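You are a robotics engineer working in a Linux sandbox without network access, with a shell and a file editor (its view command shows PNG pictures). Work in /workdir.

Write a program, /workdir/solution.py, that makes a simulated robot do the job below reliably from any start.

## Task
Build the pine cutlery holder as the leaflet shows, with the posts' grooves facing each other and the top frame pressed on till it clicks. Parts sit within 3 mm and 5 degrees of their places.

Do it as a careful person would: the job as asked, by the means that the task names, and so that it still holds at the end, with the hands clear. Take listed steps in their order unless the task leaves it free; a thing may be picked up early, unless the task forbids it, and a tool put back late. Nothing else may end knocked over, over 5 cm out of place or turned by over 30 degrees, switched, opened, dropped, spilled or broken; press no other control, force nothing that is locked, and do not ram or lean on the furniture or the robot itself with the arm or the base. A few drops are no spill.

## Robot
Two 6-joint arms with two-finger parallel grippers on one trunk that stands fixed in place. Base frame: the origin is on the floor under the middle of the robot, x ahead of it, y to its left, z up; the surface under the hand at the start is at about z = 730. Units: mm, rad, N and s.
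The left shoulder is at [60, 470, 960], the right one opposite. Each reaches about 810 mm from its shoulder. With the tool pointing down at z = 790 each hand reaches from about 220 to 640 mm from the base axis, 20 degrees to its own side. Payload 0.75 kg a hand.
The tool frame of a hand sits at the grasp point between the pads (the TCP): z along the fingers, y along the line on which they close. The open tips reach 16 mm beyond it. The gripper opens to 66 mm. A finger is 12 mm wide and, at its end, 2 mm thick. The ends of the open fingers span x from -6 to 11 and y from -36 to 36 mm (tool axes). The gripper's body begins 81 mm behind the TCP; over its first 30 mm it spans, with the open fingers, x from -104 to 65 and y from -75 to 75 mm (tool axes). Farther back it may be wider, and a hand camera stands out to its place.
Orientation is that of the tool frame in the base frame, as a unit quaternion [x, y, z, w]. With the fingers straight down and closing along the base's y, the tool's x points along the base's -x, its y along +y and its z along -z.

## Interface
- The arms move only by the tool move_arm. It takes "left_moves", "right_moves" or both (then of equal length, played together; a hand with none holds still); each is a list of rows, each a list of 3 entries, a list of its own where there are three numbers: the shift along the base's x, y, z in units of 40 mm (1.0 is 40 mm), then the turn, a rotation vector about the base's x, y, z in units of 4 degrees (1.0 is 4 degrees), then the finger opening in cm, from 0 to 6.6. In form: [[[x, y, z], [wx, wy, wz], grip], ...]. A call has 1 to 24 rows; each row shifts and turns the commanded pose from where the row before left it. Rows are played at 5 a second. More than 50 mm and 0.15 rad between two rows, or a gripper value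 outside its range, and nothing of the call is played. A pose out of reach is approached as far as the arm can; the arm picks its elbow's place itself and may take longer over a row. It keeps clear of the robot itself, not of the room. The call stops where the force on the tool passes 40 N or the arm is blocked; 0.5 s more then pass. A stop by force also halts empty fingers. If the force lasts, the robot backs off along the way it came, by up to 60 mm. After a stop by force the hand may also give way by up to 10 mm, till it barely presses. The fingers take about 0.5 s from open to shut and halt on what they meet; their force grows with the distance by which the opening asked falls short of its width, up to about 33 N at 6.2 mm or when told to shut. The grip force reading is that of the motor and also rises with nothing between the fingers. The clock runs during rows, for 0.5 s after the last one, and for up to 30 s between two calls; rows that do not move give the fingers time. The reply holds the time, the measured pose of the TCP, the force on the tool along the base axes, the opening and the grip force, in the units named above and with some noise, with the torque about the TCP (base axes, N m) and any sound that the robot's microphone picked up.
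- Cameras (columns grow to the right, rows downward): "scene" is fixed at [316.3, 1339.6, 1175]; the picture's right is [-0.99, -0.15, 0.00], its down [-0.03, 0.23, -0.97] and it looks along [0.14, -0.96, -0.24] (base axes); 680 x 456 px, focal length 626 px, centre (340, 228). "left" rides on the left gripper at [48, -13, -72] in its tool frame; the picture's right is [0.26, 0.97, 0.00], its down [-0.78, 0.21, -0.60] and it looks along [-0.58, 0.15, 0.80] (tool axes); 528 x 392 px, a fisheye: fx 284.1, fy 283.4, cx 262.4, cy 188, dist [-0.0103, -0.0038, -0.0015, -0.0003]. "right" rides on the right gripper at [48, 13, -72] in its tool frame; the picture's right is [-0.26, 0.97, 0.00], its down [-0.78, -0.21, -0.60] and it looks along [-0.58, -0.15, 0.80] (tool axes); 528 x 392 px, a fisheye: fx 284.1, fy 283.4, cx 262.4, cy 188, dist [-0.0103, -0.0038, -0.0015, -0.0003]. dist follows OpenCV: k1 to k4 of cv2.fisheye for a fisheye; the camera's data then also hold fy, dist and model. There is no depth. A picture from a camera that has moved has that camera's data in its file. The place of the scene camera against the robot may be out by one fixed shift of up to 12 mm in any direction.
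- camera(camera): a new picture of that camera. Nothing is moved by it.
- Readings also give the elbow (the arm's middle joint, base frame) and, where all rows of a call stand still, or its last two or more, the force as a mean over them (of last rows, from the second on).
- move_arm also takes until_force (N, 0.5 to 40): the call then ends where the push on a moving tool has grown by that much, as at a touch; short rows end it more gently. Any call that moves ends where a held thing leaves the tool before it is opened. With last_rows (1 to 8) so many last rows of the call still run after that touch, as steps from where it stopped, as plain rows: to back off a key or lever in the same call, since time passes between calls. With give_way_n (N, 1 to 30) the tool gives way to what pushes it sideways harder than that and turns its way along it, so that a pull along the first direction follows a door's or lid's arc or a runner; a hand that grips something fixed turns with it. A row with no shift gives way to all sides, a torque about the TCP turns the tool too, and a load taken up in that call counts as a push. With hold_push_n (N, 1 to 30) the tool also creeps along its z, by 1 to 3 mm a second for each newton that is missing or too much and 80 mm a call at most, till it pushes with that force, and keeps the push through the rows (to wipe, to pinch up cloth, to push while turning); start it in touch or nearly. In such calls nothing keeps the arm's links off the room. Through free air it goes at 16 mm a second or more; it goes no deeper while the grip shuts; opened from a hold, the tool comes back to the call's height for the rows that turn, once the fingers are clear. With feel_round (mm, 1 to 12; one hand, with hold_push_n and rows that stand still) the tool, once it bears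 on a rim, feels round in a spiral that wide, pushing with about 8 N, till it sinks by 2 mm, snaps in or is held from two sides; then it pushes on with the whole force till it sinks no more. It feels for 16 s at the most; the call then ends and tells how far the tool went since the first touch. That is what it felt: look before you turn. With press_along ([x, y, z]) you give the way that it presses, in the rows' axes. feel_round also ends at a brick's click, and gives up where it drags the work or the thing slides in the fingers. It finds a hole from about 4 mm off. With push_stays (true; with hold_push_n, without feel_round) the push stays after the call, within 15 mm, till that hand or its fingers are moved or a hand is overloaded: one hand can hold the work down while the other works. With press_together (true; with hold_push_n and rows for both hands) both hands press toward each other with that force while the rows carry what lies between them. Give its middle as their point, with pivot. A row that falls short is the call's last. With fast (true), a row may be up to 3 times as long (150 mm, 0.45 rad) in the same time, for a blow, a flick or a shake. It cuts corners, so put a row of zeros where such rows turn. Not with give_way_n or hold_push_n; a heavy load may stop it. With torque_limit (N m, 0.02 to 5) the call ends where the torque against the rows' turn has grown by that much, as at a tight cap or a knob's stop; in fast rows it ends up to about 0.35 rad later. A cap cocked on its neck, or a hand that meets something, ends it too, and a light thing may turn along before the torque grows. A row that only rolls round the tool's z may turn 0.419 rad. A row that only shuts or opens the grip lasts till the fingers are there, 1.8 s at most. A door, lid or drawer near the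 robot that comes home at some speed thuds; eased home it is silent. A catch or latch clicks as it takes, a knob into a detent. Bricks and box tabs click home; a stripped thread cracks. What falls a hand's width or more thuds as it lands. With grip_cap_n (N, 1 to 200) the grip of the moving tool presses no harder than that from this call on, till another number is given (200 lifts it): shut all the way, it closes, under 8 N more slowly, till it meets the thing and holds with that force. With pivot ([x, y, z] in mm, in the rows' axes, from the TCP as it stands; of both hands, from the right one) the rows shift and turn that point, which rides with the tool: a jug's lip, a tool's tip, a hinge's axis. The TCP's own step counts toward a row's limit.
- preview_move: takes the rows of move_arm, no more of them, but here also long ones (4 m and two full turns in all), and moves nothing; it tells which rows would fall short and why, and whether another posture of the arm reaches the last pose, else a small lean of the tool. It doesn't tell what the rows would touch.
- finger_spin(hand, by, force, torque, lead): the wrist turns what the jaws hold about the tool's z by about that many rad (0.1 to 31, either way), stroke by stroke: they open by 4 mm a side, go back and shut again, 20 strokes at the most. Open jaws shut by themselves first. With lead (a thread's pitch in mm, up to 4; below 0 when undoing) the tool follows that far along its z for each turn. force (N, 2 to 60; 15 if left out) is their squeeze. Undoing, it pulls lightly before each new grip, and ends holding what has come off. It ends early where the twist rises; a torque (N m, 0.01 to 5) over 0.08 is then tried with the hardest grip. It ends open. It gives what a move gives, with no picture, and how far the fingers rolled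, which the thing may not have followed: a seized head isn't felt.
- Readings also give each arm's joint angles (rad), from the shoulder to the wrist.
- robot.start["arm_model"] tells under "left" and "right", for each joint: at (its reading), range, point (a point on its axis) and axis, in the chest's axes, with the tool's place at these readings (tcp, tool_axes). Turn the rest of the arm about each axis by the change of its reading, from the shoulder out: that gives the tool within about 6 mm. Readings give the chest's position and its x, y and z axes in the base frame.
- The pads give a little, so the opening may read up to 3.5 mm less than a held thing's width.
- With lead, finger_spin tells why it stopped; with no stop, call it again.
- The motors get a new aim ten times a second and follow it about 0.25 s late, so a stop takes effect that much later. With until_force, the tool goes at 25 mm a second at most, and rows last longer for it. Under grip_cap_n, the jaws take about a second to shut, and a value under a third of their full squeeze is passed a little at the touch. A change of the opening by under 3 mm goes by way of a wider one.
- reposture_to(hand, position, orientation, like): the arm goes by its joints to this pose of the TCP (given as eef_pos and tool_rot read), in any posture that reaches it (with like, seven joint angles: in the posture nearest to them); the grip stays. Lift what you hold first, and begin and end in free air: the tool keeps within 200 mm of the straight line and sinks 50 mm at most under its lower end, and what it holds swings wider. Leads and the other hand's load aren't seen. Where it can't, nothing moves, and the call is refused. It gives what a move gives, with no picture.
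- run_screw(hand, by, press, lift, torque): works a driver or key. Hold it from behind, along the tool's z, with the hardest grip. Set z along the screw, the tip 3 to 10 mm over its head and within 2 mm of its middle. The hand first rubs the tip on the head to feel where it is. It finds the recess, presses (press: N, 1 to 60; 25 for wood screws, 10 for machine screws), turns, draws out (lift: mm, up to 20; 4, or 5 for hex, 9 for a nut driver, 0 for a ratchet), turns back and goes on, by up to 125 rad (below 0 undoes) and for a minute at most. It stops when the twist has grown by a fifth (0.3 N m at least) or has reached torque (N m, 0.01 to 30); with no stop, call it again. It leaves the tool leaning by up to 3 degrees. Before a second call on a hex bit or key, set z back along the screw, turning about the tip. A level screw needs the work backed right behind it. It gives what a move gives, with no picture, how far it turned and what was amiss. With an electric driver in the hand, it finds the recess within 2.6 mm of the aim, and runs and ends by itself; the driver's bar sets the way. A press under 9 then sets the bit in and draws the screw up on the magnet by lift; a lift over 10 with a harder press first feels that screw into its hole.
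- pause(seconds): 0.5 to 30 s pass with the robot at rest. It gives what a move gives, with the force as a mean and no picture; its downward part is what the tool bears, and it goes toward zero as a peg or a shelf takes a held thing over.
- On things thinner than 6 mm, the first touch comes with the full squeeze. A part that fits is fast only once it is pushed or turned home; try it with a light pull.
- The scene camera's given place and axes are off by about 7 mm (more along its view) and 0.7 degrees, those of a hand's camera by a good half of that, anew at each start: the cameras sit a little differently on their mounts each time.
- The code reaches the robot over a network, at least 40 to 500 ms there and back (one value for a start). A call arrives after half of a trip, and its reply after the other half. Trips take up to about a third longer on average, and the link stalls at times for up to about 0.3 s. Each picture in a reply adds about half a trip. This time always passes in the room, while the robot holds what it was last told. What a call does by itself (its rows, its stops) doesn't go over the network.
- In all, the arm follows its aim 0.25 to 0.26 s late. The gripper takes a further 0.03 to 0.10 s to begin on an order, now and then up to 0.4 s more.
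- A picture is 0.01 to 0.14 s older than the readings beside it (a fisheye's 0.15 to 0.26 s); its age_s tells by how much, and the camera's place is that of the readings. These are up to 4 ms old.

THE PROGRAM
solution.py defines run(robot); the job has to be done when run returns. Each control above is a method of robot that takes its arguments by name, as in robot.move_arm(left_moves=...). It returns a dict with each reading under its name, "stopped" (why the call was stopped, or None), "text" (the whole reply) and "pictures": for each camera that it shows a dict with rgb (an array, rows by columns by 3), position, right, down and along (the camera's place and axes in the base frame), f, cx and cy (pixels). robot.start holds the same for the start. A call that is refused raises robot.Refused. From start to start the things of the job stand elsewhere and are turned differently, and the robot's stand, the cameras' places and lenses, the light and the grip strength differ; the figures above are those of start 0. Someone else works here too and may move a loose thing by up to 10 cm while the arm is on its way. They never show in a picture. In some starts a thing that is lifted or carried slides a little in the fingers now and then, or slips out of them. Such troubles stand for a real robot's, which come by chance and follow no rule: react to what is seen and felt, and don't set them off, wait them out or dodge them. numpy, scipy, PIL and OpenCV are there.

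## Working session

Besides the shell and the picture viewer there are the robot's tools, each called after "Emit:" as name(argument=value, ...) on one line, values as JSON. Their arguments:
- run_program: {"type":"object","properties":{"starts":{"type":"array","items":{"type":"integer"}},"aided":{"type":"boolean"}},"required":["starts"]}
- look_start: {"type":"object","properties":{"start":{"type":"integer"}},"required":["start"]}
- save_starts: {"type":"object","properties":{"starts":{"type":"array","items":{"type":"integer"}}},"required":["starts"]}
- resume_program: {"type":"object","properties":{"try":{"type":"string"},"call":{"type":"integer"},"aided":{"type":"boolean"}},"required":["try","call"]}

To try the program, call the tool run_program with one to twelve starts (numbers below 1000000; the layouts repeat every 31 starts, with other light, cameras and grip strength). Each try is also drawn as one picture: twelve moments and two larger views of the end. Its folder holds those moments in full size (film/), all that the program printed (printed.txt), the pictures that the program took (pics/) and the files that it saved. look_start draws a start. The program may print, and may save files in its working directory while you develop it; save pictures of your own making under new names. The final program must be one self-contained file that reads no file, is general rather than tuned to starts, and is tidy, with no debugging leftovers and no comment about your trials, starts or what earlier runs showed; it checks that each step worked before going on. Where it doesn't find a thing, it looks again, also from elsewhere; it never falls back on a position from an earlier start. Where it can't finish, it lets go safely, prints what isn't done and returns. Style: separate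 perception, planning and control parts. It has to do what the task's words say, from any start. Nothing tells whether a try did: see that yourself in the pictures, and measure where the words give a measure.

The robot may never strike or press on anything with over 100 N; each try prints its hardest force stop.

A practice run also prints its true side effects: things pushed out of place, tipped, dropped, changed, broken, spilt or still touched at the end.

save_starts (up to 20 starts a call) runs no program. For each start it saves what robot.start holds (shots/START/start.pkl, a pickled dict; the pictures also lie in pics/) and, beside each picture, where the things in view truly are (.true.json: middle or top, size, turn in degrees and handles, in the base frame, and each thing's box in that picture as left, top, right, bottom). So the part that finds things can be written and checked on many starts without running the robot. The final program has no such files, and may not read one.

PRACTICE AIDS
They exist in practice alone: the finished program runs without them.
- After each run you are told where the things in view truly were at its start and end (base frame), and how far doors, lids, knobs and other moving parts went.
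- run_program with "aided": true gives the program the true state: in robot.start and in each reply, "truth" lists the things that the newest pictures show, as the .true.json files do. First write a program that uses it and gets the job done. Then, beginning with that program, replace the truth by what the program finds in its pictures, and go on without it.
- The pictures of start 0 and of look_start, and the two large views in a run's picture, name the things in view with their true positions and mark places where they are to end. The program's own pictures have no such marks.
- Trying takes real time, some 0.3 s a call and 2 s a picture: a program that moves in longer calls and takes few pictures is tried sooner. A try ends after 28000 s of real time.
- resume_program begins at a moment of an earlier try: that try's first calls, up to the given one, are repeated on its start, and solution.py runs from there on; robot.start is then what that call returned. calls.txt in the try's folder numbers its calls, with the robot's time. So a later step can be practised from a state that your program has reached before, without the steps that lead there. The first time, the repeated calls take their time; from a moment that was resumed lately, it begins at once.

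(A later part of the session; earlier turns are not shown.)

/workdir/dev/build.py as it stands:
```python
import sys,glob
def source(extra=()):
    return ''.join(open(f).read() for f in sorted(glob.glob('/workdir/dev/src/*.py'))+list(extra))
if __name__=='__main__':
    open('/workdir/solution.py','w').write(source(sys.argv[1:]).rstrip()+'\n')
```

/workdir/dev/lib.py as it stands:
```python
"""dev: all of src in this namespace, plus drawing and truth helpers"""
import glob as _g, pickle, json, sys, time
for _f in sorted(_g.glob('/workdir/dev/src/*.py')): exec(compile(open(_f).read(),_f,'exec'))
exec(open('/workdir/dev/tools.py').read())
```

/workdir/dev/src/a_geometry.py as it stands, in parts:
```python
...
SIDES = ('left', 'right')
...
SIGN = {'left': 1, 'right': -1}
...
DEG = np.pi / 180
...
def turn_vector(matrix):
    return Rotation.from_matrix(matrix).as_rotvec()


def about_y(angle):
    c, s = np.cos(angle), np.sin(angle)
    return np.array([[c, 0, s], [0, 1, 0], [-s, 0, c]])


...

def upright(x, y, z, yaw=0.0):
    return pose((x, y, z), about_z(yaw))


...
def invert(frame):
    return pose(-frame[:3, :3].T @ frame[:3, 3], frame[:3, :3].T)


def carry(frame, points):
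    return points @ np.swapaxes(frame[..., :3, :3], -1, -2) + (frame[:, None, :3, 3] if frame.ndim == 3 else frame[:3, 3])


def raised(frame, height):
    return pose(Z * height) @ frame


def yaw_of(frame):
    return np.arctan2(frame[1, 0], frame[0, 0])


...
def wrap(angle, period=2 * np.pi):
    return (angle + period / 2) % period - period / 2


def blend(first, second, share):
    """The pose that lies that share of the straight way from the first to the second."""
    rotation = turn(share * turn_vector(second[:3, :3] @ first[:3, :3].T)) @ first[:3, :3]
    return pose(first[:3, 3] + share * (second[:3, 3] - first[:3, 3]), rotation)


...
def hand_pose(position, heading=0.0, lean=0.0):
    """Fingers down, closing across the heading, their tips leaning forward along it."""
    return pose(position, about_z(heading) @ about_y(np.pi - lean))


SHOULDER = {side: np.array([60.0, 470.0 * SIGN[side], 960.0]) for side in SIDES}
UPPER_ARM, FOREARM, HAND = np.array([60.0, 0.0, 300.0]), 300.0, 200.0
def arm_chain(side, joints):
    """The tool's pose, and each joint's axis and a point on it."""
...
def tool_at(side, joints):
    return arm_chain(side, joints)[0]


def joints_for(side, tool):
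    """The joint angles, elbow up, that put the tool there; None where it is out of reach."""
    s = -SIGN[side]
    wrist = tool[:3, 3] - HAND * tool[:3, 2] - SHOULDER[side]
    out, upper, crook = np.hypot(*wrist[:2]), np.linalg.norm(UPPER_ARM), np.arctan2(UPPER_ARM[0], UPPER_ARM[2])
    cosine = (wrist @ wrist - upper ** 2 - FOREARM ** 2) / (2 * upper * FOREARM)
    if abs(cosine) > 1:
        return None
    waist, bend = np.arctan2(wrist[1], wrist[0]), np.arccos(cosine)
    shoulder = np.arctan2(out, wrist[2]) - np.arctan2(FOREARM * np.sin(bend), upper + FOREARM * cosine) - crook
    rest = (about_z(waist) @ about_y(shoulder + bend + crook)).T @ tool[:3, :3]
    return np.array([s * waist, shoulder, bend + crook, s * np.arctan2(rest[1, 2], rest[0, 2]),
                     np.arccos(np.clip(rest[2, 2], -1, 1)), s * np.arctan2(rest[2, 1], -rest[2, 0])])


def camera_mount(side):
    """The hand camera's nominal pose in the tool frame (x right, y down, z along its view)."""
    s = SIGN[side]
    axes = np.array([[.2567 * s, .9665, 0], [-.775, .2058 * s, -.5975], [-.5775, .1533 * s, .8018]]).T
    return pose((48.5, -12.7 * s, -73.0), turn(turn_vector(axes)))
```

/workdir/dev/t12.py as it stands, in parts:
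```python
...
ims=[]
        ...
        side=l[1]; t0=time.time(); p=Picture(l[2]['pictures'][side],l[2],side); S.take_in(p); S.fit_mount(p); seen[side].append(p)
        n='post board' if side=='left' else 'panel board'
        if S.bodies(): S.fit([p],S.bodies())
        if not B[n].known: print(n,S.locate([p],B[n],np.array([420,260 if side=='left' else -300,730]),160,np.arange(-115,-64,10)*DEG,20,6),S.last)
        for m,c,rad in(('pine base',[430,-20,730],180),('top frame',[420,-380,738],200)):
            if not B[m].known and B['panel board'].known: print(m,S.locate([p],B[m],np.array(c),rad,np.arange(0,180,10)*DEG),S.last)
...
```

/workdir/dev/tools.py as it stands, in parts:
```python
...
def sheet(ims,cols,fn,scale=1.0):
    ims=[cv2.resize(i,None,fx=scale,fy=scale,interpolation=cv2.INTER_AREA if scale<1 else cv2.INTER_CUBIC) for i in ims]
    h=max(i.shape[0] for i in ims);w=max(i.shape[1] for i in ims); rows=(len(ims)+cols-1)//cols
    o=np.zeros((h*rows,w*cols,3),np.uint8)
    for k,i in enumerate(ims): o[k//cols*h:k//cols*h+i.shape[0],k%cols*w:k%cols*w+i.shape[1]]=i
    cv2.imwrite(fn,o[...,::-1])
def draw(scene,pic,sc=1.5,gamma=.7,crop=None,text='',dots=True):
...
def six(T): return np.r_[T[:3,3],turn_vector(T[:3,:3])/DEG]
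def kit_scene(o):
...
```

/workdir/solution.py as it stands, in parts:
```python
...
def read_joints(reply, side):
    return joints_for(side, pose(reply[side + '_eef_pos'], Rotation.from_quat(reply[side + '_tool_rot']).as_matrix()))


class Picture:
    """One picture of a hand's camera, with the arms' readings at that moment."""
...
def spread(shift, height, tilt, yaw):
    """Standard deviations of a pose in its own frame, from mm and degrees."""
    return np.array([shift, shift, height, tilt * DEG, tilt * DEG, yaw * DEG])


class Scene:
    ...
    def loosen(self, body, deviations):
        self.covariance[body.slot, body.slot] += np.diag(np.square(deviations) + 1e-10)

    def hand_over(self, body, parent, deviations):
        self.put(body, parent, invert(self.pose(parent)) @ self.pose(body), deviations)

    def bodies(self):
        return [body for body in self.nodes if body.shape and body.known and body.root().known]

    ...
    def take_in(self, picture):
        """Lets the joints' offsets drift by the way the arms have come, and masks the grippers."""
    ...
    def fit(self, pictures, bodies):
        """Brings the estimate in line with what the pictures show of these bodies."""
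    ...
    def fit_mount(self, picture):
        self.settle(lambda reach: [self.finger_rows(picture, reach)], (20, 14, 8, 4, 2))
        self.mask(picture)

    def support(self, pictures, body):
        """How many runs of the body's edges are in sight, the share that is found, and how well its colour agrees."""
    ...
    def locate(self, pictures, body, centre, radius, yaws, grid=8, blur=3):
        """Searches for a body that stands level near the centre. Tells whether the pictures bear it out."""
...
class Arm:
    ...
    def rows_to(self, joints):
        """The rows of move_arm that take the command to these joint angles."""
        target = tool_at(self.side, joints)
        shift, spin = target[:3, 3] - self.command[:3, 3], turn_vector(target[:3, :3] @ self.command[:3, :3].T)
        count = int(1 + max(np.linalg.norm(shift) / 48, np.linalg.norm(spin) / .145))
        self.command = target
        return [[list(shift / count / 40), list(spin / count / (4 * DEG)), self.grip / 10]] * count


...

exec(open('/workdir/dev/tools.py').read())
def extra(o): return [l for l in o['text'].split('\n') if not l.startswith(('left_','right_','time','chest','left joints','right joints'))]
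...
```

```bash
cd /workdir; python - <<'E'
import re
p='dev/src/a_geometry.py'; s=open(p).read()
a=s.index('def about_y'); b=s.index('def upright')
s=s[:a]+'''def about(axis, angle):
    """The rotation (or rotations) about the x, y or z axis."""
    result = np.tile(np.eye(3), np.shape(angle) + (1, 1))
    i, j = (axis + 1) % 3, (axis + 2) % 3
    result[..., i, i] = result[..., j, j] = np.cos(angle)
    result[..., j, i], result[..., i, j] = np.sin(angle), -np.sin(angle)
    return result


def about_y(angle):
    return about(1, angle)


def about_z(angle):
    return about(2, angle)


def pose(position=(0, 0, 0), rotation=np.eye(3)):
    result = np.eye(4)
    result[:3, :3], result[:3, 3] = rotation, position
    return result


'''+s[b:]
a=s.index('def joints_for'); b=s.index('def camera_mount')
s=s[:a]+'''def joints_for(side, tool):
    """The joint angles, elbow up, that put the tool there (or many tools); a stretched arm if it is too far."""
    s = -SIGN[side]
    x, y, z = np.moveaxis(tool[..., :3, 3] - HAND * tool[..., :3, 2] - SHOULDER[side], -1, 0)
    upper, crook = np.linalg.norm(UPPER_ARM), np.arctan2(UPPER_ARM[0], UPPER_ARM[2])
    bend = np.arccos(np.clip((x * x + y * y + z * z - upper ** 2 - FOREARM ** 2) / (2 * upper * FOREARM), -1, 1))
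    waist = np.arctan2(y, x)
    shoulder = np.arctan2(np.hypot(x, y), z) - np.arctan2(FOREARM * np.sin(bend), upper + FOREARM * np.cos(bend)) - crook
    rest = about_y(-shoulder - bend - crook) @ about_z(-waist) @ tool[..., :3, :3]
    return np.stack([s * waist, shoulder, bend + crook, s * np.arctan2(rest[..., 1, 2], rest[..., 0, 2]),
                     np.arccos(np.clip(rest[..., 2, 2], -1, 1)), s * np.arctan2(rest[..., 2, 1], -rest[..., 2, 0])], -1)


'''+s[b:]
open(p,'w').write(s)
E
cat > dev/src/e_control.py <<'E'
# ======================================================================================
# Control
# ======================================================================================

STIFFNESS = np.array([50, 112, 110, 25, 25, 10]) * 1e3      # N mm for each rad that a joint is pushed aside
FRICTION = np.array([4, 11, 7, 2, 1.5, 3.5]) * 1e-3         # rad by which a joint trails its aim


def sag(side, joints):
    """How far the arm's weight turns each joint from its aim."""
    tool, axes, _ = arm_chain(side, joints)
    hand = axes @ np.cross(tool[:3, 2], -Z)
    fore, upper = np.sin(joints[1] + joints[2]), np.sin(joints[1] + .197)
    return 1e-3 * np.array([0, 17 * upper + 10 * fore, 8 * fore + 4 * hand[2], 6 * hand[3], 8 * hand[4], 0])


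def eased(count):
    return (1 - np.cos(np.linspace(0, np.pi, count + 1)[1:])) / 2


class Arm:
    """One arm's command, and by how much it has to lead the soft, sticky joints.

    The lead makes up for the sag, for friction in the way that a joint moves, for the give under a
    wanted downward push, and for a bias that is learnt from where the joints come to rest.
    """

    def __init__(self, side, reply):
        self.side, self.grip, self.bias = side, 66.0, np.zeros(6)
        self.command = tool_at(side, self.led(read_joints(reply, side), 0))

    def led(self, joints, way, push=0.0, point=np.zeros(3)):
        tool, axes, points = arm_chain(self.side, joints)
        give = np.cross(axes, carry(tool, point) - points) @ (-push * Z) / STIFFNESS
        return joints + self.bias + FRICTION * way - sag(self.side, joints) + give

    def rows_to(self, joints):
        """The rows of move_arm that take the command to these joint angles."""
        target = tool_at(self.side, joints)
        shift, spin = target[:3, 3] - self.command[:3, 3], turn_vector(target[:3, :3] @ self.command[:3, :3].T)
        count = int(1 + max(np.linalg.norm(shift) / 48, np.linalg.norm(spin) / .145))
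        self.command = target
        return [[list(shift / count / 40), list(spin / count / (4 * DEG)), self.grip / 10]] * count


class Hands:
    """Moves the arms by poses as they truly are, and takes their pictures."""

    def __init__(self, robot, scene):
        self.robot, self.scene, self.reply = robot, scene, robot.start
        self.arms = {side: Arm(side, robot.start) for side in SIDES}
        self.white = dict.fromkeys(SIDES)

    def call(self, name, **arguments):
        self.reply = getattr(self.robot, name)(**arguments)
        self.scene.joints = {side: read_joints(self.reply, side) for side in SIDES}
        return self.reply

    def picture(self, side):
        picture = Picture(self.robot.camera(camera=side)['pictures'][side], self.reply, side, self.white[side])
        self.white[side] = picture.white
        self.scene.take_in(picture)
        return picture

    def play(self, side, aims, **options):
        rows = [row for joints in aims for row in self.arms[side].rows_to(joints)]
        for start in range(0, len(rows), 24):
            self.call('move_arm', **{side + '_moves': rows[start:start + 24]}, **options)

    def readings_for(self, side, tool):
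        return joints_for(side, tool) - self.scene.offsets[side]

    def reposture(self, side, joints):
        """A move by the robot's own planner, after which the command is known for certain."""
        arm = self.arms[side]
        arm.command, arm.bias = tool_at(side, joints - sag(side, joints)), np.zeros(6)
        self.call('reposture_to', hand=side, position=list(arm.command[:3, 3]), like=list(np.insert(joints, 2, 0)),
                  orientation=list(Rotation.from_matrix(arm.command[:3, :3]).as_quat()))

    def follow(self, side, path, pushes=None, point=np.zeros(3), learn=.7):
        """Takes the joints along a path of readings, leading each in the way that it has to go."""
        arm, pushes = self.arms[side], np.zeros(len(path)) if pushes is None else pushes
        aims, last, way = [], self.scene.joints[side], np.zeros(6)
        for joints, push in zip(path, pushes):
            moving = np.abs(joints - last) > np.array([.5, 1.5, 1.5, 2.5, 2.5, 2.5]) * 1e-3
            way, last = np.where(moving, np.sign(joints - last), way), np.where(moving, joints, last)
            aims.append(arm.led(joints, way, push, point))
        self.play(side, aims + 2 * aims[-1:] + [arm.led(path[-1], .3 * way, pushes[-1], point)])
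        arm.bias += learn * np.abs(way) * (path[-1] - self.scene.joints[side])

    def line(self, side, start, end, speed):
        """The readings along a straight line of the tool, by about so many mm a row."""
        way = invert(start) @ end
        count = int(1 + max(np.linalg.norm(way[:3, 3]), 250 * np.linalg.norm(turn_vector(way[:3, :3]))) / speed)
        return [self.readings_for(side, blend(start, end, share)) for share in eased(count)]

    def glide(self, side, tool, speed=20.0, **options):
        self.follow(side, self.line(side, self.scene.pose(side), tool, speed), **options)

    def swing(self, side, tool):
        start, end = self.scene.joints[side], self.readings_for(side, tool)
        self.follow(side, [start + share * (end - start) for share in eased(int(2 + np.abs(end - start).max() / .075))])

    def way_down(self, side, tool):
        return np.where(self.readings_for(side, raised(tool, -5)) - self.readings_for(side, tool) > -1e-6, 1, -1)

    def poise(self, side, tool):
        """Comes to a pose from a little above, with every joint turning as it will on the way down.

        Friction then acts alike each time, so that the miss of one approach corrects the next.
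        """
        arm, way, end = self.arms[side], self.way_down(side, tool), self.readings_for(side, tool)
        start = self.readings_for(side, raised(tool, 2)) - way * np.array([2, 1, 1, 2, 2, 4]) * 1e-3
        aims = 3 * [arm.led(start, -way)] + [arm.led(start + share * (end - start), way) for share in (0, .5, 1, 1, 1, 1)]
        self.play(side, aims + [arm.led(end, .3 * way)])
        arm.bias += end - self.scene.joints[side]

    def lower(self, side, tool, depth, speed, push=0.0, point=np.zeros(3)):
        """Goes straight down from the pose of the last poise."""
        arm, way = self.arms[side], self.way_down(side, tool) * np.array([.3, 1, 1, 1, 1, 1])
        shares = np.linspace(0, 1, int(2 + depth / speed))
        aims = [arm.led(self.readings_for(side, raised(tool, -share * depth)), way, share * push, point) for share in shares]
        self.play(side, aims + 2 * aims[-1:])

    def set_grip(self, side, opening):
        self.arms[side].grip = opening
        self.call('move_arm', **{side + '_moves': [[[0, 0, 0], [0, 0, 0], opening / 10]]})


E
cat >> dev/tools.py <<'E'
def extra(o): return [l for l in o['text'].split('\n') if l.strip() and not l.startswith(('left_','right_','time','chest','left joints','right joints'))]
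class Spy:
    """wraps the robot: logs all calls"""
    def __init__(self,robot): self.r=robot; self.start=robot.start; self.Refused=robot.Refused; self.log=[('start',{},robot.start)]; self.n=0
    def __getattr__(self,name):
        f=getattr(self.r,name)
        def g(**a):
            o=f(**a); self.n+=1; self.log.append((name,a,o))
            if name!='camera' and (extra(o) or o['stopped']): print('   !',self.n,o.get('time'),o['stopped'],extra(o))
            return o
        return g
    def dump(self): pickle.dump(self.log,open('log.pkl','wb'))
E
cat > dev/x2.py <<'E'
exec(open('/workdir/dev/tools.py').read())
def run(robot):
    robot=Spy(robot); ims=[]
    try: work(robot,ims)
    finally:
        robot.dump()
        for k in range(0,len(ims),12): sheet(ims[k:k+12],4,f'ov{k//12}.jpg')
def work(robot,ims):
    S,B=kit_scene(robot.start); H=Hands(robot,S); base=B['pine base']
    def look(sides,tag,bodies=None):
        ps=[H.picture(s) for s in sides]; S.fit(ps,bodies or S.bodies())
        for p in ps: ims.append(draw(S,p,1,text=f'{robot.n} {tag}'))
        return ps
    def sup(ps,b): return [tuple(np.round(S.support([p],b),2).tolist()) for p in ps]
    def rd(side): o=H.reply; return f"t{o['time']:.0f} F{np.array(o[side+'_contact_force'])} T{np.array(o[side+'_torque'])} w{o[side+'_grip_width']}"
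    ps={}
    for side in SIDES:
        H.reposture(side,joints_for(side,hand_pose([300,330*SIGN[side],1080])))
    for side in SIDES:
        p=H.picture(side); S.fit_mount(p); n='post board' if side=='left' else 'panel board'
        print(n,S.locate([p],B[n],np.array([420,260 if side=='left' else -300,730]),160,np.arange(-115,-64,10)*DEG,20,6),S.last)
    mid=(S.pose(B['post board'])+S.pose(B['panel board']))[:3,3]/2
    H.swing('left',hand_pose(mid+[-80,60,260],-30*DEG)); p=H.picture('left'); S.fit([p],S.bodies())
    print('base',S.locate([p],base,mid,120,np.arange(0,180,10)*DEG),S.last,six(S.pose(base))); ims.append(draw(S,p,1))
    # ---- drag
    for shift,spin,push in(([-40,-20,0],0,5),([-20,0,0],35,8)):
        c=S.pose(base)[:3,3]+20*Z; T=hand_pose(c+16*Z,-45*DEG-spin/2*DEG); b0=S.pose(base)
        H.swing('left',raised(T,130)); look(['left'],'above base'); b0=S.pose(base); c=b0[:3,3]+20*Z; T=hand_pose(c+16*Z,-45*DEG-spin/2*DEG)
        H.glide('left',raised(T,15)); look(['left'],'near base'); b0=S.pose(base); c=b0[:3,3]+20*Z; T=hand_pose(c+16*Z,-45*DEG-spin/2*DEG)
        H.poise('left',raised(T,3)); print('poised',six(invert(T)@S.pose('left')),rd('left'))
        H.lower('left',raised(T,3),3,1,push); print('pressed',six(invert(T)@S.pose('left')),rd('left'))
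        T2=hand_pose(c+16*Z+shift,-45*DEG+spin/2*DEG); path=H.line('left',T,T2,5)
        H.follow('left',path,np.full(len(path),push),learn=0); print('dragged',six(invert(T2)@S.pose('left')),rd('left'))
        T3=S.pose('left'); H.follow('left',[H.readings_for('left',T3)]*3,[push*.6,push*.3,0],learn=0); H.glide('left',raised(T3,130))
        p=H.picture('left'); S.fit([p],[b for b in S.bodies() if b is not base])
        print('base',S.locate([p],base,b0[:3,3],80,np.arange(0,180,10)*DEG),'moved',S.pose(base)[:3,3]-b0[:3,3],wrap(yaw_of(S.pose(base))-yaw_of(b0),np.pi)/DEG); ims.append(draw(S,p,1))
    # ---- observer
    c=S.pose(base)[:3,3]; az=np.arctan2(*(c-SHOULDER['right'])[1::-1])
    H.swing('right',hand_pose(c+[-130*np.cos(az),-130*np.sin(az),190]-25*about_z(az)@Y*0,az-10*DEG,15*DEG)); 
    H.swing('right',hand_pose(c+[-175*np.cos(az),-175*np.sin(az),165],az+10*DEG,25*DEG)); look(['right'],'observer')
    slots=[upright(-62,-37,7,0),upright(62,-37,7,np.pi/2),upright(62,37,7,np.pi),upright(-62,37,7,-np.pi/2)]
    slots.sort(key=lambda s:-np.linalg.norm((S.pose(base)@s)[:3,3]-SHOULDER['left']))
    for k,(slot,lean,off) in enumerate(zip(slots,(20,10,0,0),(0,0,.9,2))):
        print('== post',k,'lean',lean,'off',off); post=B[f'post{k}']; side='left'
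        gs=[hand_pose([0,0,76],h*np.pi/2,lean*DEG)@pose([-3,0,-12]) for h in range(4)]
        def cost(g):
            a,b=joints_for(side,raised(S.pose(base)@slot@g,100)),joints_for(side,S.pose(post)@g)
            return abs(a[5])+(abs(b[5])>2.9)*9
        g=min(gs,key=cost)
        H.set_grip(side,44); H.swing(side,raised(S.pose(post)@g,125)); look([side],'above post')
        H.glide(side,raised(S.pose(post)@g,45)); look([side],'near post')
        H.glide(side,S.pose(post)@g,8); ps=look([side],'at post'); print('grasp miss',six(invert(S.pose(post)@g)@S.pose(side)),sup(ps,post))
        H.poise(side,S.pose(post)@g); print('grasp miss',six(invert(S.pose(post)@g)@S.pose(side)))
        H.set_grip(side,0); print('shut',rd(side)); S.hand_over(post,side,spread(1.5,.7,2,2)); l0=post.local
        H.glide(side,raised(S.pose(side),30),5,learn=0); print('lifted',rd(side)); H.glide(side,raised(S.pose(side),95))
        ps=look([side],'held'); print('held',six(invert(l0)@post.local),sup(ps,post))
        tool=lambda h: raised(S.pose(base)@slot,h)@invert(post.local)
        H.swing(side,tool(125)); H.glide(side,tool(25)); ps=look(SIDES,'over hole'); print('held',six(invert(l0)@post.local),sup(ps,post),sup(ps,base))
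        err=lambda: six(invert(S.pose(base)@slot)@S.pose(post))
        aim=lambda: pose(about_z(.5)@X*off)@tool(15.5)
        H.glide(side,aim(),4); print('glide',err())
        for i in range(3):
            T=aim(); H.poise(side,T); print('poise',err())
            if i==1: look(SIDES,'hover'); print(' seen',err())
        H.lower(side,T,6,1); print('lower',err(),rd(side)); look(SIDES,'lowered'); print(' seen',err())
        if err()[2]>11.5:
            S.loosen(post,spread(.5,.5,1,1))
            o=H.call('move_arm',left_moves=[[[0,0,0],[0,0,0],0]]*3,hold_push_n=8,feel_round=3,press_along=[0,0,-1]); print('feel',err(),rd(side))
            S.loosen(base,spread(2,.1,.1,1)); look(SIDES,'felt'); print(' seen',err())
        else:
            T=raised(T,-6); H.lower(side,T,9.5,2); print('in',err(),rd(side)); T=raised(T,-9.5)
            for push in(4,8,14,20):
                arm=H.arms[side]; H.play(side,[arm.led(H.readings_for(side,T),H.way_down(side,T)*[.3,1,1,1,1,1],push*s,post.local[:3,3]) for s in(.8,.9,1,1,1)]); print('push',push,err(),rd(side))
                if push in(8,20): S.loosen(base,spread(1,.1,.1,1)); S.loosen(post,spread(.5,1,1,1)); look(SIDES,'pushed'); print(' seen',err(),six(invert(l0)@post.local))
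            H.play(side,[arm.led(H.readings_for(side,T),0,push*s,post.local[:3,3]) for s in(.6,.3,0,0)]); print('relaxed',err(),rd(side))
        H.set_grip(side,36); S.hand_over(post,base,spread(.5,1,1,1)); S.loosen(base,spread(1,.1,.1,1))
        H.glide(side,raised(S.pose(side),60),10,learn=0); ps=look(SIDES,'released'); print('final',err(),sup(ps,post))
        H.glide(side,raised(S.pose(side),40),learn=0); H.reposture(side,S.joints[side])
E
python dev/build.py dev/x2.py; python -c "
import ast;ast.parse(open('solution.py').read())"; python dev/t12.py | tail -3
```

```text
narrow2 [-75.12  85.34   8.05  -0.28   0.19   0.32]
pine base [-26.15 -19.79  -0.11   0.01   0.06 -91.03]
top frame [-8.38  0.82  0.04  0.   -0.01 -1.27]
```

Emit:
run_program(starts=[0,12])

```text
start 0: the program ran to its end; ended at 330 s after 177 calls; force stops 0; side effects: none; picture: runs/011_start0/film.png
truly, at the start (base frame, mm): pine base middle [480.0, 100.0, 740.0], turned 98.0 degrees; corner post middle [395.0, 462.0, 793.0], turned 0.0 degrees; corner post middle [394.0, 396.0, 793.0], turned -90.0 degrees; corner post middle [394.0, 330.0, 793.0], turned 180.0 degrees; corner post middle [393.0, 264.0, 793.0], turned 0.0 degrees; wide panel middle [477.0, 362.0, 782.0], turned 90.0 degrees; wide panel middle [562.0, 361.0, 782.0], turned 90.0 degrees; narrow panel middle [370.0, -128.0, 782.0], turned -86.0 degrees; narrow panel middle [455.0, -122.0, 782.0], turned -86.0 degrees; narrow panel middle [539.0, -117.0, 782.0], turned -86.0 degrees; top frame middle [369.0, -272.0, 752.0], turned -107.0 degrees; post board middle [479.0, 362.0, 743.0], turned -90.0 degrees; panel board middle [459.0, -197.0, 743.0], turned -86.0 degrees
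truly, at the end (base frame, mm): pine base middle [474.0, 101.0, 740.0], turned 98.0 degrees; corner post middle [512.0, 97.0, 759.0], turned -174.0 degrees; corner post middle [503.0, -31.0, 739.0], turned -92.0 degrees; corner post middle [502.0, 168.0, 791.0], turned -172.0 degrees; corner post middle [429.0, 158.0, 791.0], turned -82.0 degrees; wide panel middle [477.0, 362.0, 782.0], turned 90.0 degrees; wide panel middle [562.0, 361.0, 782.0], turned 90.0 degrees; narrow panel middle [370.0, -128.0, 782.0], turned -86.0 degrees; narrow panel middle [455.0, -122.0, 782.0], turned -86.0 degrees; narrow panel middle [539.0, -117.0, 782.0], turned -86.0 degrees; top frame middle [369.0, -272.0, 752.0], turned -107.0 degrees; panel board middle [459.0, -197.0, 743.0], turned -86.0 degrees; post board middle [479.0, 362.0, 743.0], turned -90.0 degrees; silver sachet middle [687.0, 98.0, 733.0]; cup middle [714.0, -67.0, 767.0], turned -86.0 degrees; saucer middle [713.0, -50.0, 741.0], turned -90.0 degrees
poise [-0.73 -0.92 14.55 -0.04 -0.15 -0.01]
poise [-0.79 -0.34 14.98 -0.24  0.09 -0.13]
 seen [-0.84 -0.27 14.83 -0.3   0.07 -0.02]
poise [-0.88 -0.43 15.62 -0.08  0.05  0.1 ]
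lower [-1.14  0.44 11.92  0.28  0.14  0.2 ] t251 F[ 2.  -0.7  4.7] T[0.13 0.11 0.01] w17.3
 seen [-1.21  0.65 11.93  0.27  0.2   0.16]
   ! 128 255.1 stopped in row 3 (left hand): it sank and bears again, or is held from two sides; the commanded pose is now the measured one ['the left tool went since the first touch: [0.5, 0.1, -11.4]', 'stopped in row 3 (left hand): it sank and bears again, or is held from two sides; the commanded pose is now the measured one']
feel [-2.47  1.28  0.15  0.53  0.52  0.11] t255 F[-4.5  3.8 -0.2] T[-0.08 -0.16 -0.01] w17.3
 seen [-0.76 -0.28  0.58 -0.67 -0.24 -0.22]
final [ 0.16 -0.37  1.19 -0.24 -0.08  0.41] [(148.0, 0.72, 0.88), (160.0, 0.65, 0.87)]
== post 3 lean 0 off 2
grasp miss [-0.14  0.02 -0.63  0.01  0.05  0.05] [(67.0, 0.81, 0.74)]
grasp miss [ 0.25  0.43 -0.71 -0.23  0.27  0.05]
shut t280 F[-2.5  1.1 -0.2] T[-0.07 -0.11  0.03] w17.0
lifted t283 F[ 3.3 -3.  -1.5] T[0.08 0.05 0.05] w17.0
held [-0.11  0.9  -0.97  0.38  0.44 -0.35] [(44.0, 0.93, 0.79)]
held [-0.24  0.9  -0.54  0.44  0.35 -0.39] [(44.0, 0.86, 0.87), (70.0, 0.9, 0.95)] [(70.0, 0.81, 0.87), (125.0, 0.69, 0.93)]
glide [-0.94  1.69 15.61 -0.13  0.01 -0.1 ]
poise [-0.35  1.84 15.44  0.04  0.15 -0.1 ]
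poise [-1.22  1.67 13.4  -0.22 -0.06  0.15]
 seen [-1.27  1.87 14.09 -0.16 -0.12  0.01]
poise [-0.74  4.38 16.82  0.24 -0.23  0.01]
lower [ 0.07  0.2  11.12 -0.   -0.15 -0.17] t309 F[ 0.5 -0.8  1.3] T[ 0.02  0.1  -0.06] w17.0
 seen [-0.02  0.06 10.64 -0.06 -0.14 -0.24]
in [ 0.05 -0.06  1.05 -0.05  0.01 -0.27] t312 F[ 1.3 -0.4  2.5] T[ 0.02  0.08 -0.04] w17.0
push 4 [ 0.34  0.26  0.76  0.1  -0.16 -0.27] t314 F[ 1.8 -1.3 14.3] T[ 0.21  0.18 -0.02] w17.0
push 8 [ 0.35  0.36  0.76  0.1  -0.16 -0.27] t315 F[ 2.2 -1.2 21.4] T[ 0.2   0.1  -0.02] w17.0
 seen [-0.01  0.03  0.86 -0.31  0.06 -0.26] [-0.67  0.44 -0.17  0.12  0.42 -0.6 ]
push 14 [-4.56 -1.19 -9.5  -0.65  0.97 -0.37] t318 F[ 7.4 -4.4 23.7] T[ 0.16 -0.1  -0.05] w17.0
push 20 [-18.66  -9.9  -34.52  -2.55   3.13  -0.09] t320 F[ 9.2 -5.4 15.2] T[ 0.12 -0.17 -0.06] w16.9
 seen [-15.72  -2.44 -33.38  -1.32   3.53   0.26] [-0.28  1.57  1.44  1.27  0.56  0.23]
relaxed [ -5.53   1.32 -10.17  -0.45   2.01   0.4 ] t322 F[ 0.4  1.3 -6.7] T[ 0.07  0.01 -0.04] w16.8
final [-3.64  1.64 -3.49  0.64  1.67  0.77] [(52.0, 0.42, 0.8), (91.0, 0.81, 0.96)]

start 12: the program ran to its end; ended at 334 s after 184 calls; force stops 2, the hardest at 40 N; side effects: none; picture: runs/011_start12/film.png
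truly, at the start (base frame, mm): pine base middle [386.0, 93.0, 740.0], turned 173.0 degrees; corner post middle [310.0, 459.0, 793.0], turned 4.0 degrees; corner post middle [314.0, 393.0, 793.0], turned -86.0 degrees; corner post middle [319.0, 327.0, 793.0], turned -176.0 degrees; corner post middle [323.0, 261.0, 793.0], turned 4.0 degrees; wide panel middle [399.0, 364.0, 782.0], turned 94.0 degrees; wide panel middle [484.0, 370.0, 782.0], turned 94.0 degrees; narrow panel middle [274.0, -133.0, 782.0], turned -85.0 degrees; narrow panel middle [358.0, -126.0, 782.0], turned -85.0 degrees; narrow panel middle [443.0, -118.0, 782.0], turned -85.0 degrees; top frame middle [416.0, -304.0, 752.0], turned 71.0 degrees; panel board middle [365.0, -200.0, 743.0], turned -85.0 degrees; post board middle [401.0, 364.0, 743.0], turned -86.0 degrees; cup middle [614.0, -67.0, 767.0], turned -86.0 degrees; saucer middle [613.0, -50.0, 741.0], turned -90.0 degrees; silver sachet middle [587.0, 98.0, 733.0]
truly, at the end (base frame, mm): pine base middle [390.0, 87.0, 740.0], turned 178.0 degrees; corner post middle [450.0, 48.0, 791.0], turned 88.0 degrees; corner post middle [451.0, 129.0, 804.0], turned 175.0 degrees; corner post middle [283.0, -22.0, 743.0], turned 59.0 degrees; corner post middle [332.0, 169.0, 753.0], turned 88.0 degrees; wide panel middle [399.0, 364.0, 782.0], turned 94.0 degrees; wide panel middle [484.0, 370.0, 782.0], turned 94.0 degrees; narrow panel middle [274.0, -133.0, 782.0], turned -85.0 degrees; narrow panel middle [358.0, -126.0, 782.0], turned -85.0 degrees; narrow panel middle [443.0, -118.0, 782.0], turned -85.0 degrees; top frame middle [416.0, -304.0, 752.0], turned 71.0 degrees; panel board middle [365.0, -200.0, 743.0], turned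 -85.0 degrees; post board middle [401.0, 364.0, 743.0], turned -86.0 degrees; silver sachet middle [587.0, 98.0, 733.0]; cup middle [614.0, -67.0, 767.0], turned -86.0 degrees; saucer middle [613.0, -50.0, 741.0], turned -90.0 degrees
-0.08 -0.02] w17.2
   ! 154 291.8 None ['stops so far: 2, the hardest at 40 N']
held [ 0.24 -0.05 -0.56  0.19  0.3  -0.34] [(47.0, 0.91, 0.71)]
   ! 156 297.8 None ['stops so far: 2, the hardest at 40 N']
   ! 157 300.0 None ['stops so far: 2, the hardest at 40 N']
held [ 0.19 -0.1  -0.4   0.18  0.23 -0.39] [(47.0, 0.83, 0.88), (34.0, 0.71, 0.98)] [(66.0, 0.39, 0.62), (117.0, 0.32, 0.9)]
   ! 160 302.8 None ['stops so far: 2, the hardest at 40 N']
glide [-1.27  0.78 16.15  0.24  0.08 -0.35]
   ! 161 305.4 None ['stops so far: 2, the hardest at 40 N']
poise [-1.8   4.03 14.35  0.    0.01  0.14]
   ! 162 308.1 None ['stops so far: 2, the hardest at 40 N']
poise [-0.59  0.68 16.97  0.07 -0.23 -0.27]
 seen [-0.73  0.6  16.68  0.07 -0.22 -0.35]
   ! 165 311.5 None ['stops so far: 2, the hardest at 40 N']
poise [-1.82  0.89 14.64 -0.08  0.27 -0.11]
   ! 166 314.1 None ['stops so far: 2, the hardest at 40 N']
lower [ 0.06  1.35 11.29  0.07 -0.21  0.01] t314 F[-0.7  0.   7.5] T[0.17 0.04 0.07] w17.2
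 seen [ 0.28  1.33 11.34  0.1  -0.23 -0.03]
   ! 169 317.1 None ['stops so far: 2, the hardest at 40 N']
in [ 5.34  4.48 10.86  0.78 -1.15  0.07] t317 F[-2.2  1.3 15. ] T[0.18 0.16 0.02] w17.2
   ! 170 318.8 None ['stops so far: 2, the hardest at 40 N']
push 4 [ 2.57  2.09  2.8   0.42 -0.55 -0.08] t319 F[ 0.6 -2.7 14.6] T[0.03 0.1  0.02] w17.2
   ! 171 320.4 None ['stops so far: 2, the hardest at 40 N']
push 8 [-4.11  0.02 -6.47 -0.32  0.47 -0.07] t320 F[ 1.3  0.2 14.9] T[ 0.06 -0.11  0.03] w17.2
 seen [-3.52  0.06 -6.41 -0.24  0.97 -0.75] [ 0.29 -0.09 -0.29  0.23  0.62 -1.45]
   ! 174 323.0 None ['stops so far: 2, the hardest at 40 N']
push 14 [-14.62  -2.44 -18.53  -1.29   2.49  -0.42] t323 F[ 3.7 -0.2 13.3] T[-0.14 -0.27 -0.09] w17.6
   ! 175 324.6 None ['stops so far: 2, the hardest at 40 N']
push 20 [-31.17 -12.75 -37.85  -3.6    4.58   0.48] t325 F[1.5 3.2 6.1] T[-0.13 -0.17  0.08] w17.5
 seen [-40.18 -10.36 -39.01  -4.77   3.83  -1.07] [ 0.24  1.28 -1.7  -1.05 -0.2  -1.59]
   ! 178 327.0 None ['stops so far: 2, the hardest at 40 N']
relaxed [-14.7    2.39  -7.14  -1.62   0.52  -1.96] t327 F[ 1.1 -1.5 -3.6] T[ 0.07  0.02 -0.03] w17.5
   ! 179 328.0 None ['stops so far: 2, the hardest at 40 N']
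   ! 180 330.6 None ['stops so far: 2, the hardest at 40 N']
final [-14.19   1.23  -6.68  -2.11  -0.21  -2.29] [(67.0, 0.33, 0.68), (46.0, 0.37, 0.45)]
   ! 183 333.2 None ['stops so far: 2, the hardest at 40 N']
   ! 184 334.1 None ['stops so far: 2, the hardest at 40 N']
```

```bash
cd /workdir; cut -c1-230 runs/011_start0/printed.txt | head -90; ls runs/011_start0
```

```text
post board True (np.float64(715.0), np.float64(0.8601398601398601), np.float64(0.8507795859211434))
panel board True (np.float64(128.0), np.float64(0.8046875), np.float64(0.8334657511178629))
base True (np.float64(125.0), np.float64(0.856), np.float64(0.9853801169590644)) [483.96  99.5  730.11  -0.04  -0.01  97.57]
poised [ 1.15  1.2  -0.34  0.01  0.56 -0.06] t17 F[-1.7  0.8  0.7] T[0.   0.13 0.  ] w66.0
pressed [-0.05  1.1   0.91  0.13 -0.1  -0.2 ] t19 F[ 0.8  1.4 15.1] T[-0.18  0.31 -0.1 ] w65.9
dragged [-0.75 21.87  0.61 -0.68 -0.29 -1.73] t23 F[ 8.1 -1.2  9.3] T[-0.15  0.23  0.03] w65.3
base True moved [-0.74 -0.35  0.04] -0.23237945375430763
poised [-0.02 -0.88 -3.39  0.12  0.11  0.04] t36 F[-3.3  2.3  1.2] T[-0.02 -0.09 -0.09] w65.8
pressed [ 1.02 -1.35  1.32  0.23  0.05 -0.2 ] t39 F[ 0.  -1.2 23.6] T[0.16 0.06 0.06] w65.7
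dragged [ 1.97 12.55  0.93 -0.61  1.01 -0.39] t47 F[-9.6 12.5 22.4] T[-0.63  0.21 -0.3 ] w65.2
base True moved [ 0.6  -0.37 -0.12] 0.1586600841406295
== post 0 lean 20 off 0
grasp miss [ 0.2  -0.37  0.4   0.13  0.35  0.4 ] [(100.0, 0.91, 0.68)]
grasp miss [ 0.24 -1.24  0.45  0.16 -0.31 -0.44]
shut t79 F[ 1.2 -0.2  0.5] T[ 0.   -0.08  0.06] w17.4
lifted t82 F[ 6.4  1.5 -1.7] T[ 0.01  0.1  -0.07] w17.4
held [ 0.45 -0.65 -0.91  0.68 -0.58  3.  ] [(91.0, 0.87, 0.9)]
held [ 0.27 -0.57 -0.84  0.63 -0.47  2.85] [(91.0, 0.55, 0.96), (24.0, 0.88, 1.0)] [(51.0, 0.94, 0.99), (141.0, 0.7, 0.99)]
glide [-0.58 -0.79 15.39 -0.04 -0.18 -0.36]
poise [ 0.68  0.88 13.73  0.32 -0.1   0.2 ]
poise [ 1.75 -0.65 12.48 -0.04 -0.31  0.11]
 seen [ 1.54 -0.7  12.49 -0.05 -0.25  0.05]
poise [-0.84 -0.21 13.6  -0.03  0.02 -0.34]
lower [-1.07 -0.34 12.61 -0.11  0.24  0.08] t112 F[ 5.  -4.2  1.6] T[-0.05  0.12 -0.02] w17.4
 seen [-1.31 -0.56 12.53 -0.16  0.32  0.05]
   ! 58 130.8 None ['the left tool went since the first touch: [3.9, -1.7, -2.7]']
feel [-5.92 -7.46 10.01 -1.57  1.41  0.07] t131 F[-4.2  5.4 10. ] T[-0.01 -0.05 -0.08] w17.4
 seen [-4.6  -6.01 10.9  -2.21  0.57 -0.28]
final [-4.32 -5.69 12.63 -3.95 -0.44 -0.63] [(91.0, 0.14, 0.05), (52.0, 0.23, 0.17)]
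== post 1 lean 10 off 0
grasp miss [ 0.57 -1.22  0.84  0.06 -0.16 -0.44] [(66.0, 0.89, 0.81)]
grasp miss [ 0.59 -0.2  -0.18  0.12  0.    0.21]
shut t161 F[-1.6  1.1  0.7] T[ 0.04 -0.13 -0.02] w17.5
lifted t163 F[ 2.2 -0.3 -2.4] T[ 0.03  0.06 -0.08] w17.5
held [ 0.03 -0.91 -0.6  -0.79  0.24 -0.97] [(53.0, 0.91, 0.92)]
   ! 82 176.8 None ['left hand out of reach, approached as far as the arm can: row 3 (row 3: the arm would meet the other arm; short by 10.0 mm and 0.0 rad)', 'the left wrist leant on something, up to 6 N']
held [-0.25 -0.81 -0.26 -0.68  0.18 -0.72] [(53.0, 0.79, 0.75), (46.0, 0.57, 0.95)] [(117.0, 0.86, 0.91), (137.0, 0.66, 0.91)]
   ! 85 180.2 None ['left hand out of reach, approached as far as the arm can: row 7 (row 7: the arm would meet the other arm; short by 5.0 mm and 0.0 rad)']
glide [-2.87 -2.56 88.68 -0.74 -0.12  0.17]
   ! 86 181.1 None ['left hand out of reach, approached as far as the arm can: row 1 (row 1: the arm would meet the other arm; short by 37.0 mm and 0.017 rad)']
poise [-2.86 -2.46 88.58 -0.73 -0.12  0.17]
   ! 87 182.0 None ['left hand out of reach, approached as far as the arm can: row 1 (row 1: the arm would meet the other arm; short by 29.0 mm and 0.0 rad)']
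poise [-2.96 -2.45 88.58 -0.74 -0.12  0.16]
 seen [-2.81 -2.35 88.84 -0.68 -0.14  0.23]
   ! 90 183.9 None ['left hand out of reach, approached as far as the arm can: row 1 (row 1: the arm would meet the other arm; short by 26.0 mm and 0.0 rad)']
poise [-2.9  -2.24 88.74 -0.68 -0.14  0.23]
   ! 91 184.8 None ['left hand out of reach, approached as far as the arm can: row 1 (row 1: the arm would meet the other arm; short by 38.0 mm and 0.017 rad)']
lower [-2.89 -2.14 88.74 -0.68 -0.14  0.23] t185 F[ 6.4 -7.3  1.1] T[ 0.06  0.   -0.1 ] w17.5
 seen [-2.92 -2.07 88.73 -0.65 -0.1   0.26]
   ! 94 198.5 None ["left hand out of reach, approached as far as the arm can: row 1, 2, 3 (row 1: the arm would meet the robot's body; short by 0.0 mm and 0.0 rad)"]
feel [-3.09 -1.85 88.23 -0.65 -0.1   0.25] t198 F[ 4.8 -5.6  0.8] T[ 0.01  0.04 -0.06] w17.5
 seen [-3.24 -1.63 88.08 -0.53  0.03  0.23]
   ! 98 202.7 None ['left hand out of reach, approached as far as the arm can: row 1 (row 1: the arm is stretched; short by 19.0 mm and 0.0 rad)']
final [-3.85 -1.61 87.47 -0.95  0.72 -0.  ] [(61.0, 0.13, 0.17), (65.0, 0.2, 0.04)]
   ! 101 204.9 None ['left hand out of reach, approached as far as the arm can: row 1 (row 1: the arm would meet the other arm; short by 21.0 mm and 0.0 rad)']
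== post 2 lean 0 off 0.9
grasp miss [-0.36  0.2   0.36 -0.05  0.1  -0.09] [(146.0, 0.81, 0.85)]
grasp miss [ 0.25  0.28  0.94 -0.05 -0.01 -0.09]
shut t224 F[1.6 0.8 0.3] T[ 0.    0.02 -0.06] w17.3
lifted t226 F[ 0.   0.3 -2.2] T[0.06 0.04 0.04] w17.3
held [-0.2  -0.1  -0.89  0.65 -0.38 -0.46] [(115.0, 0.8, 0.86)]
held [-0.12 -0.13 -0.45  0.6  -0.25 -0.3 ] [(114.0, 0.75, 0.91), (102.0, 0.7, 0.89)] [(43.0, 0.79, 0.75), (134.0, 0.66, 0.92)]
glide [-0.01 -0.87 13.96 -0.15 -0.14 -0.02]
poise [-0.73 -0.92 14.55 -0.04 -0.15 -0.01]
poise [-0.79 -0.34 14.98 -0.24  0.09 -0.13]
 seen [-0.84 -0.27 14.83 -0.3   0.07 -0.02]
poise [-0.88 -0.43 15.62 -0.08  0.05  0.1 ]
lower [-1.14  0.44 11.92  0.28  0.14  0.2 ] t251 F[ 2.  -0.7  4.7] T[0.13 0.11 0.01] w17.3
 seen [-1.21  0.65 11.93  0.27  0.2   0.16]
   ! 128 255.1 stopped in row 3 (left hand): it sank and bears again, or is held from two sides; the commanded pose is now the measured one ['the left tool went since the first touch: [0.5, 0.1, -11.4]', 'stopped in row 3 (left ha
feel [-2.47  1.28  0.15  0.53  0.52  0.11] t255 F[-4.5  3.8 -0.2] T[-0.08 -0.16 -0.01] w17.3
 seen [-0.76 -0.28  0.58 -0.67 -0.24 -0.22]
final [ 0.16 -0.37  1.19 -0.24 -0.08  0.41] [(148.0, 0.72, 0.88), (160.0, 0.65, 0.87)]
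== post 3 lean 0 off 2
grasp miss [-0.14  0.02 -0.63  0.01  0.05  0.05] [(67.0, 0.81, 0.74)]
grasp miss [ 0.25  0.43 -0.71 -0.23  0.27  0.05]
shut t280 F[-2.5  1.1 -0.2] T[-0.07 -0.11  0.03] w17.0
lifted t283 F[ 3.3 -3.  -1.5] T[0.08 0.05 0.05] w17.0
held [-0.11  0.9  -0.97  0.38  0.44 -0.35] [(44.0, 0.93, 0.79)]
held [-0.24  0.9  -0.54  0.44  0.35 -0.39] [(44.0, 0.86, 0.87), (70.0, 0.9, 0.95)] [(70.0, 0.81, 0.87), (125.0, 0.69, 0.93)]
glide [-0.94  1.69 15.61 -0.13  0.01 -0.1 ]
poise [-0.35  1.84 15.44  0.04  0.15 -0.1 ]
poise [-1.22  1.67 13.4  -0.22 -0.06  0.15]
 seen [-1.27  1.87 14.09 -0.16 -0.12  0.01]
poise [-0.74  4.38 16.82  0.24 -0.23  0.01]
lower [ 0.07  0.2  11.12 -0.   -0.15 -0.17] t309 F[ 0.5 -0.8  1.3] T[ 0.02  0.1  -0.06] w17.0
 seen [-0.02  0.06 10.64 -0.06 -0.14 -0.24]
in [ 0.05 -0.06  1.05 -0.05  0.01 -0.27] t312 F[ 1.3 -0.4  2.5] T[ 0.02  0.08 -0.04] w17.0
push 4 [ 0.34  0.26  0.76  0.1  -0.16 -0.27] t314 F[ 1.8 -1.3 14.3] T[ 0.21  0.18 -0.02] w17.0
push 8 [ 0.35  0.36  0.76  0.1  -0.16 -0.27] t315 F[ 2.2 -1.2 21.4] T[ 0.2   0.1  -0.02] w17.0
calls.txt
film
film.png
log.pkl
ov0.jpg
ov1.jpg
ov2.jpg
ov3.jpg
ov4.jpg
ov5.jpg
pics
printed.txt
solution.py
```

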